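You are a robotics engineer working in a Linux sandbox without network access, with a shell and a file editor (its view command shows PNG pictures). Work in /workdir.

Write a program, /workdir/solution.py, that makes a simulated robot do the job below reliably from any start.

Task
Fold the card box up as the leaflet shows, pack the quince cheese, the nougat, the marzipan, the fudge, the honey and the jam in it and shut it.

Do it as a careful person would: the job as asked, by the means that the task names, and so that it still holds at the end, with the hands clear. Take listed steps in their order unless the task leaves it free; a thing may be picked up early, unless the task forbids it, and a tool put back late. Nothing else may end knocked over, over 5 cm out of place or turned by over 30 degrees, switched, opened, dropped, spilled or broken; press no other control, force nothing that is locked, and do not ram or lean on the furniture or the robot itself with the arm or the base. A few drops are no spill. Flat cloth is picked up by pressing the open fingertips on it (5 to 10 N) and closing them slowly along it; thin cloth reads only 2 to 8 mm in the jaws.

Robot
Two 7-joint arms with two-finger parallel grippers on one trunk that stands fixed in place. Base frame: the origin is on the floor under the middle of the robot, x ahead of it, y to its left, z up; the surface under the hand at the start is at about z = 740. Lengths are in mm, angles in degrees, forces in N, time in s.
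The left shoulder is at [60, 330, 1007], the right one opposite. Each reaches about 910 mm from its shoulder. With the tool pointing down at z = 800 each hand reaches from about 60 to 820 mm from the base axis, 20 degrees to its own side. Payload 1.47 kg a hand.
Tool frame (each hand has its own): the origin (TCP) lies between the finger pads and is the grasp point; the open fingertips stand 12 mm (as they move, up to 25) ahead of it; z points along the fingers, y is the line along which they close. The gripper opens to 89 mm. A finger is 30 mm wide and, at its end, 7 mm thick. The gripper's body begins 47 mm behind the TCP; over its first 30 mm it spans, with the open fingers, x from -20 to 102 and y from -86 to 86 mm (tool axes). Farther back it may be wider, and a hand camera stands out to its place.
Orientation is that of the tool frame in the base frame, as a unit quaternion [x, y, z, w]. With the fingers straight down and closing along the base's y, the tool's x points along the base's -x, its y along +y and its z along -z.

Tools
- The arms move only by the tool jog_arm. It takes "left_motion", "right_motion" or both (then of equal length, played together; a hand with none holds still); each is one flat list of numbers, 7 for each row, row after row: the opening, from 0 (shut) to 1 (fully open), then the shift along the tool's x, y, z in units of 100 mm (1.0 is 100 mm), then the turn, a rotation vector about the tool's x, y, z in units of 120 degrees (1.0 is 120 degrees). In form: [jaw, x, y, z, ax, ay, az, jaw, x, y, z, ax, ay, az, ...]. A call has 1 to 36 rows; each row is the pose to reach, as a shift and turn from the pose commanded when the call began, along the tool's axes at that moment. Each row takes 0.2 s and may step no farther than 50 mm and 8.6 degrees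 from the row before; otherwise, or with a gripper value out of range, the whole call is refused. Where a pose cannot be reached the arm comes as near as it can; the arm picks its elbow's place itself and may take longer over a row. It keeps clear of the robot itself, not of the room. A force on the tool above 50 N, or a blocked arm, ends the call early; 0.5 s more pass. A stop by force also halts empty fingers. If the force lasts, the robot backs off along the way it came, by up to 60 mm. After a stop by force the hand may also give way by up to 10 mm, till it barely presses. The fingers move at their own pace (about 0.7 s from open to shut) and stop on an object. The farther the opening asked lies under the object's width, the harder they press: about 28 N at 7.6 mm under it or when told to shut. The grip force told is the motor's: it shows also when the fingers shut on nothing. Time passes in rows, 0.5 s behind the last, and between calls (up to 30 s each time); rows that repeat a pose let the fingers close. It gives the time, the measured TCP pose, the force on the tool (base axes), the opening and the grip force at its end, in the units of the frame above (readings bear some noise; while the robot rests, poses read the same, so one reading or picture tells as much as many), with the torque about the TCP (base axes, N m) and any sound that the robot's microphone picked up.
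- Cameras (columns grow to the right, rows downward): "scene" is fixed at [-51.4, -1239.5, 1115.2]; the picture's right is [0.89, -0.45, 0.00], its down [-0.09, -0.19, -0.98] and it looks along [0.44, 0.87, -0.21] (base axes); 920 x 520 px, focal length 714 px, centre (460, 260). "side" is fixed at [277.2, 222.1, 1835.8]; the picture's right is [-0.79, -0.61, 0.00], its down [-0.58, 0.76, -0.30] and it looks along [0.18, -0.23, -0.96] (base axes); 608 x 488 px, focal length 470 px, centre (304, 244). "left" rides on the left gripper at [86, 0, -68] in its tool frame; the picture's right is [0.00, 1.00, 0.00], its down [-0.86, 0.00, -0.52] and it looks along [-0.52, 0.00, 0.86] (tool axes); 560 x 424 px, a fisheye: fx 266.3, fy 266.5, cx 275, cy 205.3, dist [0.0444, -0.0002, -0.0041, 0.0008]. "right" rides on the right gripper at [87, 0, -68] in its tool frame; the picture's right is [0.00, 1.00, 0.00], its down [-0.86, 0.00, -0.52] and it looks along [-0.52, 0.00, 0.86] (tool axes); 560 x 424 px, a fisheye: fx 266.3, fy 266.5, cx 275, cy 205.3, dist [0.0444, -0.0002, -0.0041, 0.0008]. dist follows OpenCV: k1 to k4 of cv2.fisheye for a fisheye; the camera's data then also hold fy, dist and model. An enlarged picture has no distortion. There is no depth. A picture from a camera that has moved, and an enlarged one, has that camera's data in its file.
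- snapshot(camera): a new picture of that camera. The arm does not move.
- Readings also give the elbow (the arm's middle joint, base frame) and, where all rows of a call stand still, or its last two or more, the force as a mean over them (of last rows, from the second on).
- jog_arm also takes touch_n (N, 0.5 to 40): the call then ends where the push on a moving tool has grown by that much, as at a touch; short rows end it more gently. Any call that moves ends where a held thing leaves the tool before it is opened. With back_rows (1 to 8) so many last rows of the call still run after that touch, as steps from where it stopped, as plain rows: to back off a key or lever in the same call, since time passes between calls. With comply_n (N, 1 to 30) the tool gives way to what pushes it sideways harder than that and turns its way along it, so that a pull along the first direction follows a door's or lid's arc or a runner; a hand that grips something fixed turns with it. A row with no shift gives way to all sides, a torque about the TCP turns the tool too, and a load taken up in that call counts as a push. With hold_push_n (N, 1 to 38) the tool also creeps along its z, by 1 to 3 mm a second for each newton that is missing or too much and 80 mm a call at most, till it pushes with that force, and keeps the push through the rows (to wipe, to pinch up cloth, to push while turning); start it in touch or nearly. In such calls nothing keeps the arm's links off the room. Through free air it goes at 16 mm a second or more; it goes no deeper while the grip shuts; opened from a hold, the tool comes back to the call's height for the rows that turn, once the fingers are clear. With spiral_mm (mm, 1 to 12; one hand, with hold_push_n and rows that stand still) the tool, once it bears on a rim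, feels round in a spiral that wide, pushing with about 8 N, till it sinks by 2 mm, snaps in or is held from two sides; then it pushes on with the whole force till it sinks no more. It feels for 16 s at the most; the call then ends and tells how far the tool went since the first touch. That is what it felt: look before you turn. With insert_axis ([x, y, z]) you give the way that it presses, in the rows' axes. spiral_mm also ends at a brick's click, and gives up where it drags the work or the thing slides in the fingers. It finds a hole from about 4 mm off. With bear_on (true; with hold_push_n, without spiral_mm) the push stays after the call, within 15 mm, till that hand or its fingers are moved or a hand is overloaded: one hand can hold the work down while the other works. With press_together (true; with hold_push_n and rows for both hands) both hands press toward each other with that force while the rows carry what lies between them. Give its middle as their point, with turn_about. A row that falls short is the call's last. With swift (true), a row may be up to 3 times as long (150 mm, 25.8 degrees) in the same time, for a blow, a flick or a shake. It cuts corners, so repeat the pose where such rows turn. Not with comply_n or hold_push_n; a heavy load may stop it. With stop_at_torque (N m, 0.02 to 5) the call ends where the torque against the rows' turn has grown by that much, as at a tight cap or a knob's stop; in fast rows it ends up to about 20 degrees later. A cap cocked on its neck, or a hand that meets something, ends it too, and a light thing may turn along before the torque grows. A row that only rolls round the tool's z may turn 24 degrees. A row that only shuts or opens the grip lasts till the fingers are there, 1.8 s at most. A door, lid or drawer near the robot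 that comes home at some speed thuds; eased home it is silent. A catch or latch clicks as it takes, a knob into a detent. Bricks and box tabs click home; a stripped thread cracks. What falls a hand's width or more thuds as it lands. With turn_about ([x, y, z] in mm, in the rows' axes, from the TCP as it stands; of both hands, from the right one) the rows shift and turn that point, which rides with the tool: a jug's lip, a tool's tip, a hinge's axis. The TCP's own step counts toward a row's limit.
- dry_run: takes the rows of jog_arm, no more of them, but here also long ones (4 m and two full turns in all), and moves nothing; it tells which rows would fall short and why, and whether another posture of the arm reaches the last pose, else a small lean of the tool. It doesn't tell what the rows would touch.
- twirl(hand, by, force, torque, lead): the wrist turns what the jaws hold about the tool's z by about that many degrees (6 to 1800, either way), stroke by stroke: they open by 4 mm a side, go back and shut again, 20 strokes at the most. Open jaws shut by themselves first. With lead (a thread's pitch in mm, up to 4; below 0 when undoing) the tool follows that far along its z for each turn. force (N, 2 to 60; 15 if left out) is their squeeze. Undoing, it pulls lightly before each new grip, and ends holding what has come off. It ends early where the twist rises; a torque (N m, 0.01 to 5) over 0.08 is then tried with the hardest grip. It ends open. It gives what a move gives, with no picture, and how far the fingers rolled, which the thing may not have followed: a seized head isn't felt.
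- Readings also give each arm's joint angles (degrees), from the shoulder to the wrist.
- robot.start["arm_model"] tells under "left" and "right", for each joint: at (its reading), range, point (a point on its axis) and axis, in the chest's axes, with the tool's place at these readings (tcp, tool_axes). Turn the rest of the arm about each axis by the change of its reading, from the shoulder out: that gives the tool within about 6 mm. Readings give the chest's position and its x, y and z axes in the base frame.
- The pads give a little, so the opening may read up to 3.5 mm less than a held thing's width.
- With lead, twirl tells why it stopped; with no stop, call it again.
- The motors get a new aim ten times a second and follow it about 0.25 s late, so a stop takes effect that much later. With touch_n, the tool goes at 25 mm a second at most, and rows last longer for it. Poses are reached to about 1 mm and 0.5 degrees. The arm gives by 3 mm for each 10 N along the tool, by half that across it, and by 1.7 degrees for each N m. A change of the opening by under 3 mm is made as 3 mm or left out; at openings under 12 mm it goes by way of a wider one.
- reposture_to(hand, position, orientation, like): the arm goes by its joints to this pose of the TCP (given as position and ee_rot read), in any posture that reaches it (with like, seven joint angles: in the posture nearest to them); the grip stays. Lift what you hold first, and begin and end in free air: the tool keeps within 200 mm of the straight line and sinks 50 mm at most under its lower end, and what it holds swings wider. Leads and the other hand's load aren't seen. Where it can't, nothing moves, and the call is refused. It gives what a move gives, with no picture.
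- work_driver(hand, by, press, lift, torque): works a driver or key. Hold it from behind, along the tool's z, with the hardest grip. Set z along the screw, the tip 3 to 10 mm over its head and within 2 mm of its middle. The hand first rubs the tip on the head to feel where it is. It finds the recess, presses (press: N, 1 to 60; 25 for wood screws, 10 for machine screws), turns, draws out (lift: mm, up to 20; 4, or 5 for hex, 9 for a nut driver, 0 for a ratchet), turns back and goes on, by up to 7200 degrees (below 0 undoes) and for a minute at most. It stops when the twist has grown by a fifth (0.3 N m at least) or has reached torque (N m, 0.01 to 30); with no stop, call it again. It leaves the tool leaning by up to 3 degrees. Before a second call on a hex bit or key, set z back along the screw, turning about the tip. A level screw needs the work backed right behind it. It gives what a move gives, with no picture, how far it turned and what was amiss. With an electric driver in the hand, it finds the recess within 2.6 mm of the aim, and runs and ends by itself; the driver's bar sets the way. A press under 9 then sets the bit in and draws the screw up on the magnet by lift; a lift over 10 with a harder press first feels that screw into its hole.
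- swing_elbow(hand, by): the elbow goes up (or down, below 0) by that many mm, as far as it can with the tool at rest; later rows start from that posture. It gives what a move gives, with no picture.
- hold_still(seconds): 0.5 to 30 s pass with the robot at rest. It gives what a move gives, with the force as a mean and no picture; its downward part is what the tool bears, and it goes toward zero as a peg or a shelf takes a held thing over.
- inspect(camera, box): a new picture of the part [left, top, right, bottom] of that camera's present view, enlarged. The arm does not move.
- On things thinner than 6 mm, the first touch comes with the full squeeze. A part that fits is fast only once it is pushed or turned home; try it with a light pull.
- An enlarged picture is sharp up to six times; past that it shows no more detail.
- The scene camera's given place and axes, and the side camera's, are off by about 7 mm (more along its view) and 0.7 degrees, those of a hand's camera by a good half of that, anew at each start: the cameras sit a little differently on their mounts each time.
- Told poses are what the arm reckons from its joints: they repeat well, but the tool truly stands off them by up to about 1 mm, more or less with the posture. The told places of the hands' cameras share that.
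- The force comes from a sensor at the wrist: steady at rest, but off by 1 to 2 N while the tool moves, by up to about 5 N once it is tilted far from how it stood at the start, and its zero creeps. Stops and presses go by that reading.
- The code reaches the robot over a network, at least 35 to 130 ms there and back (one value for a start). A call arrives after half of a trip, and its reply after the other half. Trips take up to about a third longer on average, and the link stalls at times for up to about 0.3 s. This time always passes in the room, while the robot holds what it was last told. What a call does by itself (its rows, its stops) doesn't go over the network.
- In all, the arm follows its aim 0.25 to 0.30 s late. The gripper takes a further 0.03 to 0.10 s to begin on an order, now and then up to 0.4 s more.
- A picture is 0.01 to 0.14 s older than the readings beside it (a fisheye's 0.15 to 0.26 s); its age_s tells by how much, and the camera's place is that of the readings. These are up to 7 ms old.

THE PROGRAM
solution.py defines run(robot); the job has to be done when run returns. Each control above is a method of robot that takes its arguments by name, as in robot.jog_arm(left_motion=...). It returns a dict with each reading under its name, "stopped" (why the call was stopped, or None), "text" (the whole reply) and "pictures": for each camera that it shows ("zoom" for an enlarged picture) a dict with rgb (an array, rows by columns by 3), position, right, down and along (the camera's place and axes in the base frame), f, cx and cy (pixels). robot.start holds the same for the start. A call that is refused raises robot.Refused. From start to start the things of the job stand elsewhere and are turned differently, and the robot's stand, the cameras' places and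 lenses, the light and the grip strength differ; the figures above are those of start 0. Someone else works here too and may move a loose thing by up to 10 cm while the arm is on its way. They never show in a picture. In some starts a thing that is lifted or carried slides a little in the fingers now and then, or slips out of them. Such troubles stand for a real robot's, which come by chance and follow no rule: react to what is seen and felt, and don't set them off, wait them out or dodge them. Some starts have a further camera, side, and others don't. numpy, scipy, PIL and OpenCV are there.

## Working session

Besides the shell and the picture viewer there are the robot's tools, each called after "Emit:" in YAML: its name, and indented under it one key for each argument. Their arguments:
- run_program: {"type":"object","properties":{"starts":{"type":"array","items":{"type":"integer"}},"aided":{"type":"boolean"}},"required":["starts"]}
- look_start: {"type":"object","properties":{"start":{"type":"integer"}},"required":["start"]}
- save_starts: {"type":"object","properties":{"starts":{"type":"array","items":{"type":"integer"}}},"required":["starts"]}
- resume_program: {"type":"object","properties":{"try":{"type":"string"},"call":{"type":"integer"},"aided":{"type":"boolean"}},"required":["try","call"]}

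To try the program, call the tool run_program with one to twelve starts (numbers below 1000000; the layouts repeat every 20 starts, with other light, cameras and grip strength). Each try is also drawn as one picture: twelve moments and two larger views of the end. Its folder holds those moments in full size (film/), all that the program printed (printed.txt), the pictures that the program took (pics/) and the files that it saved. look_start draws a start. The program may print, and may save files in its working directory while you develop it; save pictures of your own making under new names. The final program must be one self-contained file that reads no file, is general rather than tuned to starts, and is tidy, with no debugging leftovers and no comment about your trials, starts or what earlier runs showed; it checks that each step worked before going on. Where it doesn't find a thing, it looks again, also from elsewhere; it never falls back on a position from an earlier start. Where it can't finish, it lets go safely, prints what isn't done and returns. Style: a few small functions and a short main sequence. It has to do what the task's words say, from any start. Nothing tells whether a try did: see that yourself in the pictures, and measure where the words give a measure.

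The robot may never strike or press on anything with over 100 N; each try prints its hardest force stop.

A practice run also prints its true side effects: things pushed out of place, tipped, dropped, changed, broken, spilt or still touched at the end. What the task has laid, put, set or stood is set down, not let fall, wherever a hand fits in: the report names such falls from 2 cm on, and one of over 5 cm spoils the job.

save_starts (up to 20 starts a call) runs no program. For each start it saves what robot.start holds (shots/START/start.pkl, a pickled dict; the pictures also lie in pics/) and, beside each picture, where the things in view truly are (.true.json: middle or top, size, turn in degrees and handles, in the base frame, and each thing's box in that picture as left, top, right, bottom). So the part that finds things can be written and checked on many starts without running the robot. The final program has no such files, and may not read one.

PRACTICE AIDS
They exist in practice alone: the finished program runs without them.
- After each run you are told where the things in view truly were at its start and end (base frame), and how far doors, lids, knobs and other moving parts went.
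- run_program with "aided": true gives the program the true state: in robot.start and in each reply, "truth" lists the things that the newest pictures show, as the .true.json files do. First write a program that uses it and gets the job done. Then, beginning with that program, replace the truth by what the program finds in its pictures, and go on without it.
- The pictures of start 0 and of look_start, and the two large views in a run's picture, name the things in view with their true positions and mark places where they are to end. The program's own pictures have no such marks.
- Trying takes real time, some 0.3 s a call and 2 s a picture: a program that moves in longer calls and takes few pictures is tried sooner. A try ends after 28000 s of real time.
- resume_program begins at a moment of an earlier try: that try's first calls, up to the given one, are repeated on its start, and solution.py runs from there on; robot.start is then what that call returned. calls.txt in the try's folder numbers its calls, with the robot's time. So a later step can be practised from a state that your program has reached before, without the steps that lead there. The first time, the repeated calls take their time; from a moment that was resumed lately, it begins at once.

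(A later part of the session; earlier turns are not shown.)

```bash
cd /workdir && cat src/a_arms.py && cat src/c_bench.py
```

```text
"""Fold the card box, pack the six sweets and shut the lid.

Places on the box are (u, v, z): u across it, v from its middle toward the lid, z over the table.
"""
import re
from contextlib import suppress
from dataclasses import dataclass, field, replace
from itertools import product

import cv2
import numpy as np
from scipy.optimize import least_squares
from scipy.spatial.transform import Rotation

U, V, Z = np.eye(3)
SIDE = {'left': 1, 'right': -1}
OPEN = 88.9
NO_PUSH = np.zeros(3)
POINTING_DOWN = np.diag([-1.0, 1.0, -1.0])


class Failed(Exception):
    """A step did not work."""


class OutOfReach(Failed):
    """An arm came only near to its pose."""


# ---------------------------------------------------------------- geometry

def vec(*parts):
    return np.array(parts, float)


def cos_sin(degrees):
    return np.cos(np.radians(degrees)), np.sin(np.radians(degrees))


def turned(rotvec):
    return Rotation.from_rotvec(rotvec, degrees=True).as_matrix()


def arc(out, degrees):
    """The level direction `out`, swung up by that angle."""
    c, s = cos_sin(degrees)
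    return out * c + Z * s


def finger_reach(opening):
    """How far the fingertips stand ahead of the TCP."""
    return np.sqrt(55 ** 2 - (opening / 2 - 9) ** 2) - 30


@dataclass
class Pose:
    """A hand's place, axes and opening, and the force that it is to exert there."""
    p: np.ndarray
    axes: np.ndarray
    opening: float
    push: np.ndarray = field(default_factory=NO_PUSH.copy)

    def shifted(self, by):
        return replace(self, p=self.p + by, push=NO_PUSH)

    def toward(self, other, part):
        turn = Rotation.from_matrix(self.axes.T @ other.axes).as_rotvec(degrees=True)
        return Pose(self.p + (other.p - self.p) * part, self.axes @ turned(turn * part),
                    self.opening + (other.opening - self.opening) * part)


@dataclass
class Frame:
    """A place on the table and a heading; for the box also the angles of its creases, for a sweet its size."""
    origin: np.ndarray
    yaw: float = 0.0
    folds: dict = field(default_factory=dict)
    size: tuple = ()

    @property
    def axes(self):
        return turned(Z * self.yaw)

    def at(self, points):
        return self.origin + np.asarray(points, float) @ self.axes.T

    def local(self, points):
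        return (points - self.origin) @ self.axes

    def gap(self, points, length, width, radius=0):
        """How far these points are outside a rectangle with round corners, seen from above; below 0 inside."""
        beyond = abs(self.local(points)[..., :2]) - (length / 2 - radius, width / 2 - radius)
        return np.linalg.norm(np.maximum(beyond, 0), axis=-1) + np.minimum(beyond.max(axis=-1), 0) - radius

    def folded(self, folds):
        return replace(self, folds={**self.folds, **folds})

    def toward(self, other, part):
        return replace(self, origin=self.origin + (other.origin - self.origin) * part,
                       yaw=self.yaw + (other.yaw - self.yaw) * part)

    def pose(self, tip, yaw=0, lean=(0, 0), opening=0, pad=(0, 0, 0), push=NO_PUSH):
        """Fingertips at `tip`, or with `pad` only the finger on that side; the hand leans toward +u, +v."""
        axes = self.axes @ turned([-lean[1], lean[0], 0]) @ turned(Z * yaw) @ POINTING_DOWN
        finger = np.sign(axes[:, 1] @ self.axes @ pad)
        offset = vec(0, finger * opening / 2, finger_reach(opening))
        return Pose(self.at(tip) - axes @ offset, axes, opening, self.axes @ push)


# ---------------------------------------------------------------- arms

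def other_hand(hand):
    return 'left' if hand == 'right' else 'right'


def shoulder(hand):
    return vec(60, 330 * SIDE[hand])


def shoulder_angle(hand, pose):
    ahead, aside = (pose.p - 250 * pose.axes[:, 2])[:2] - shoulder(hand)
    return np.degrees(np.arctan2(-SIDE[hand] * aside, ahead))


def wrist_angle(hand, pose):
    """About what the last joint reads in this pose; it ends at 175 degrees either way."""
    yaw = np.degrees(np.arctan2(pose.axes[1, 0] + pose.axes[0, 1], pose.axes[0, 0] - pose.axes[1, 1])) + 180
    return (shoulder_angle(hand, pose) + SIDE[hand] * yaw) % 360 - 180


class Arms:
    """Moves the hands through poses in the base frame, allowing for the arms' give."""

    def __init__(self, robot):
        self.robot = robot
        self.reading = robot.start
        self.model = robot.start['arm_model']
        self.sent = {hand: self.measured(hand) for hand in SIDE}
        self.aim = dict(self.sent)
        self.clicks = 0

    def measured(self, hand):
        axes = Rotation.from_quat(self.reading[hand + '_ee_rot']).as_matrix()
        return Pose(vec(*self.reading[hand + '_position']), axes, self.reading[hand + '_gripper_width'])

    def force(self, hand):
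        return vec(*self.reading[hand + '_ft_force'])

    def holds(self, hand):
        opening, force = self.reading[hand + '_gripper_width'], self.reading[hand + '_gripper_force']
        return opening > 1.5 and (force > 3 or opening > self.sent[hand].opening + 2)

    def give(self, hand, push):
        """How far the arm yields when it exerts this force."""
        model = self.model[hand]
        turns = np.subtract(self.reading[hand + '_joint angles'], model['at'])
        axes, shift, joints = np.eye(3), np.zeros(3), []
        for axis, point, turn in zip(np.array(model['axis']), np.array(model['point']), turns):
            joints.append((axes @ axis, axes @ point + shift))
            step = turned(axis * turn)
            axes, shift = axes @ step, shift + axes @ (point - step @ point)
        tcp = axes @ model['tcp'] + shift
        levers = np.array([np.cross(axis, tcp - point) for axis, point in joints])
        return 1e-6 * levers.T @ levers @ push + push * min(0.26, 8.8 / (np.linalg.norm(push) + 1e-9))

    def rows(self, ways, speed):
        """Cuts the hands' ways, played together, into rows that hold a pose for each hand."""
        rows = [dict(self.sent)]
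        for i in range(max(map(len, ways.values()))):
            start, end, count = rows[-1], dict(rows[-1]), 1
            for hand, way in ways.items():
                self.aim[hand] = pose = way[min(i, len(way) - 1)]
                end[hand] = pose.shifted(self.give(hand, pose.push))
                turn = np.degrees(Rotation.from_matrix(start[hand].axes.T @ pose.axes).magnitude())
                count = max(count, np.linalg.norm(end[hand].p - start[hand].p) / (0.2 * speed), turn / 8.4)
            count = int(np.ceil(count - 1e-6))
            rows += [{hand: start[hand].toward(end[hand], k / count) for hand in SIDE} for k in range(1, count + 1)]
        return rows[1:]

    def motion(self, hand, rows):
        base, numbers = self.sent[hand], []
        for pose in (row[hand] for row in rows):
            turn = Rotation.from_matrix(base.axes.T @ pose.axes).as_rotvec(degrees=True)
            numbers += [np.clip(pose.opening / OPEN, 0, 1), *(pose.p - base.p) @ base.axes / 100, *turn / 120]
        return [float(number) for number in numbers]

    def go(self, ways, speed=200, touch=None, carrying=False):
        """Moves each named hand through its pose or poses. With `touch` (N), tells whether it met something."""
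        rows = self.rows({hand: way if isinstance(way, list) else [way] for hand, way in ways.items()}, speed)
        hands = list(ways)
        while rows:
            part = rows[:36]
            orders = {hand + '_motion': self.motion(hand, part) for hand in hands}
            self.call(self.robot.jog_arm, **orders, **({'touch_n': touch} if touch else {}))
            stopped = self.reading['stopped'] or ''
            if not stopped and 'out of reach' not in self.reading['text']:
                self.sent, rows = dict(part[-1]), rows[36:]
                continue
            self.sent = {hand: self.stopped_at(hand, part[-1][hand].opening) for hand in SIDE}
            if 'left the tool' in stopped and not carrying:
                rows, hands = rows[int(re.search(r'row (\d+)', stopped)[1]) - 1:], list(SIDE)
                rows = [{hand: self.sent[hand].toward(rows[0][hand], 0.5) for hand in SIDE}] + rows
                continue
            self.aim = {hand: replace(self.sent[hand], push=self.aim[hand].push * Z * 0.6) for hand in SIDE}
            if touch and 'changed by' in stopped:
                return True
            raise Failed(stopped) if stopped else OutOfReach('a pose is out of reach')
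        return False

    def stopped_at(self, hand, opening):
        """The pose that the robot commands after a stop; a pressing hand still presses a little."""
        pose = replace(self.measured(hand), opening=opening)
        return pose.shifted(self.give(hand, -self.force(hand)) * self.presses(hand))

    def presses(self, hand):
        return self.aim[hand].push[2] < -8

    def call(self, control, **arguments):
        try:
            self.reading = control(**arguments)
        except self.robot.Refused as refusal:
            raise Failed(str(refusal))
        self.clicks += self.reading['text'].count('click')

    def travel(self, hand, pose):
        """Goes through free air to this pose, elbow up, and sets the opening there."""
        like = [shoulder_angle(hand, pose), 0, 0, 120, 0, 60, np.clip(wrist_angle(hand, pose), -170, 170)]
        self.call(self.robot.reposture_to, hand=hand, position=pose.p.tolist(),
                  orientation=Rotation.from_matrix(pose.axes).as_quat().tolist(), like=vec(*like).tolist())
        there = self.measured(hand) if self.reading['stopped'] else pose
        self.sent[hand] = self.aim[hand] = replace(there, opening=self.sent[hand].opening)
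        if self.reading['stopped']:
            raise Failed(self.reading['stopped'])
        if abs(self.measured(hand).opening - pose.opening) > 4:
            self.go({hand: pose})

    def swing(self, hand, pose):
        """A way to this pose that keeps off the shoulder and turns the way round that the wrist allows."""
        start = self.sent[hand]
        turn = SIDE[hand] * (wrist_angle(hand, pose) - shoulder_angle(hand, pose)
                             - wrist_angle(hand, start) + shoulder_angle(hand, start))
        unturned = replace(pose, axes=turned(-Z * turn) @ pose.axes)
        way = []
        for part in (0.2, 0.4, 0.6, 0.8):
            step = start.toward(unturned, part)
            out = vec(*step.p[:2] - shoulder(hand), 0)
            way.append(Pose(step.p + out * max(0, 245 / np.linalg.norm(out) - 1),
                            turned(Z * turn * part) @ step.axes, step.opening))
        return way + [pose]

    def wait(self, seconds):
        self.call(self.robot.hold_still, seconds=seconds)

    def rise(self, hand, z):
        """Stops pushing, lets go of what the hand holds and goes straight up."""
        pose = self.aim[hand].shifted(0)
        way = [pose]
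        if self.holds(hand):
            pose = replace(pose, opening=min(OPEN, self.measured(hand).opening + 14))
            way += [pose] * 4
        with suppress(OutOfReach):
            self.go({hand: way + [pose.shifted(Z * max(1, z - pose.p[2]))]})


# ---------------------------------------------------------------- the bench

MAP_STEP = 6
# Each hand's views of the table: fingertip place (x, y toward its own side, z) and yaw.
SURVEY = [(330, 430, 310, 40), (330, 130, 310, -10), (480, 120, 280, 90), (470, 150, 280, 180),
          (440, 40, 110, 270), (470, 250, 280, 270)]


class Bench:
    """The arms, and what their cameras have seen of the table, the box and the sweets."""

    def __init__(self, robot):
        self.arms = Arms(robot)
        self.cameras = {hand: Camera() for hand in SIDE}
        self.box = Frame(vec(470, -20, 740))
        self.sweets, self.packed, self.fallen = {}, set(), set()
        self.map = grid(self.box.origin, 750, MAP_STEP)
        self.room = self.near = self.far = None

    def place(self, x, y, yaw=0):
        return Frame(vec(x, y, self.box.origin[2]), yaw)

    @property
    def folding_place(self):
        """The near panels lie well on the table or stand well out over it; flush with its edge they can't be lifted."""
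        x = min(max(430, self.near + 115), self.far - 200)
        return self.place(max(x, self.near + 180) if x > self.near + 170 else min(x, self.near + 120), 0)

    @property
    def creasing_place(self):
        return self.place(self.folding_place.origin[0], -110)

    @property
    def packing_place(self):
        """The open lid points away from the robot; it has to be within reach and short of the leaflet."""
        return self.place(max(min(max(400, self.near + 105), self.far - 285, 435), self.near + 76), 20, -90)

    def picture(self, hand):
        self.arms.wait(0.5)
        return Picture(self.arms.robot.snapshot(camera=hand)['pictures'][hand], self.cameras[hand])

    def rest(self, hand, aside=250, z=250):
        """Takes the hand up and out to its own side, shut, with its camera on the box."""
        place = self.place(min(self.box.origin[0], 500), SIDE[hand] * aside)
        pose = place.pose(Z * z, SIDE[hand] * 270)
        if np.linalg.norm(pose.p - self.arms.aim[hand].p) > 5:
            self.arms.rise(hand, place.origin[2] + 150)
            self.arms.travel(hand, pose)

    def withdraw(self, *place):
        """Rests both hands; the one that holds the card down goes last."""
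        first, last = sorted(SIDE, key=lambda hand: -self.arms.aim[hand].push[2])
        if self.arms.presses(last) and self.arms.force(last)[2] < 8:
            self.arms.go({last: self.arms.aim[last]})
        self.rest(first, *place)
        self.rest(last, *place)

    def tour(self, shift=0):
        """Pictures of the whole table."""
        pictures = []
        self.withdraw()
        for hand, side in SIDE.items():
            for x, y, z, yaw in SURVEY:
                if z > 250 or not self.box.folds:
                    self.arms.travel(hand, self.place(x - shift, side * (y + shift), side * yaw).pose(Z * z))
                    pictures.append(self.picture(hand))
            self.rest(hand)
        return pictures

    def note_sweets(self, pictures, *names):
        """Keeps the best sighting in these pictures of each named sweet, or of all; returns the names seen."""
        best = {}
        for picture in pictures:
            for name, (score, frame) in spot_sweets(picture, self.box, self.fallen).items():
                if name in (names or SWEETS) and score > best.get(name, 0):
                    best[name], self.sweets[name] = score, frame
        return set(best)

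    def survey(self):
        """Finds the blank, the sweets and the free table, and learns how the cameras sit."""
        for shift in (0, 30, -30):
            pictures = self.tour(shift)
            rough = search_card(pictures[1::len(SURVEY)], self.box, 260, 64)
            self.box, share = fit_card(pictures, rough, cameras=list(self.cameras.values()))
            if share > 0.6 and self.note_sweets(pictures) == set(SWEETS):
                return self.map_table(pictures)
        raise Failed('the blank and the six sweets were not all found')

    def map_table(self, pictures):
        """Works out each place's distance from the table's edges and the leaflet, and where these stand."""
        faces = card_faces(self.box)
        views = [sample(picture.table | picture.covered(faces), picture.pixels(self.map)) for picture in pictures]
        top = cv2.morphologyEx((np.max(views, axis=0) > 0.5).astype(np.uint8), cv2.MORPH_OPEN, disc(2))
        labels = cv2.connectedComponents(cv2.morphologyEx(top, cv2.MORPH_CLOSE, disc(8)))[1]
        top = (labels == np.bincount(labels[labels > 0]).argmax()).astype(np.uint8)
        x, y = self.map[:, 0, 0], self.map[0, :, 1]
        self.near = x[top[:, abs(y) < 520].mean(axis=1) > 0.7].min()
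        self.far = x[top[:, abs(y - 60) < 260].mean(axis=1) > 0.97].max()
        top[x < self.near] = 0
        inside, outside = (cv2.distanceTransform(mask, cv2.DIST_L2, 5) for mask in (top, 1 - top))
        self.room = MAP_STEP * (inside - outside)

    def room_at(self, points):
        return sample(self.room, (points - self.map[0, 0])[None, :, 1::-1] / MAP_STEP, -99)[0]

    def look(self, creases=(), expected=None):
        """Rests the hands and measures where the box is and how far these creases are folded."""
        for place in ((250, 250), (200, 330), (330, 300)):
            self.withdraw(*place)
            pictures = [self.picture(hand) for hand in SIDE]
            guesses = [self.box] + ([replace(expected, folds=self.box.folds)] if expected else [])
            box, share = max((self.measure(pictures, guess, creases) for guess in guesses), key=lambda fit: fit[1])
            if share > 0.45:
                self.box = box
                return
        raise Failed('the box was not found')

    def measure(self, pictures, guess, creases):
        box = search_card(pictures, guess, 150, 48)
        for crease in list(creases) * min(2, len(creases)):
            box = box.folded({crease: likeliest_fold(pictures, box, crease)})
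        return fit_card(pictures, box, loose=list(creases))

    def attempt(self, action, done, creases=(), goal=None):
        """Acts and looks till `done(box)`. The action should leave `creases` at their angles, or the box at `goal`."""
        for _ in range(6):
            try:
                action(self.arms, self.box)
            except Failed as failure:
                print('Interrupted:', failure)
            self.box = self.box.folded(dict(creases))
            self.look(creases, goal)
            if done(self.box):
                self.box = self.box.folded(dict(creases))
                return
        raise Failed('a step did not work in six tries')
```

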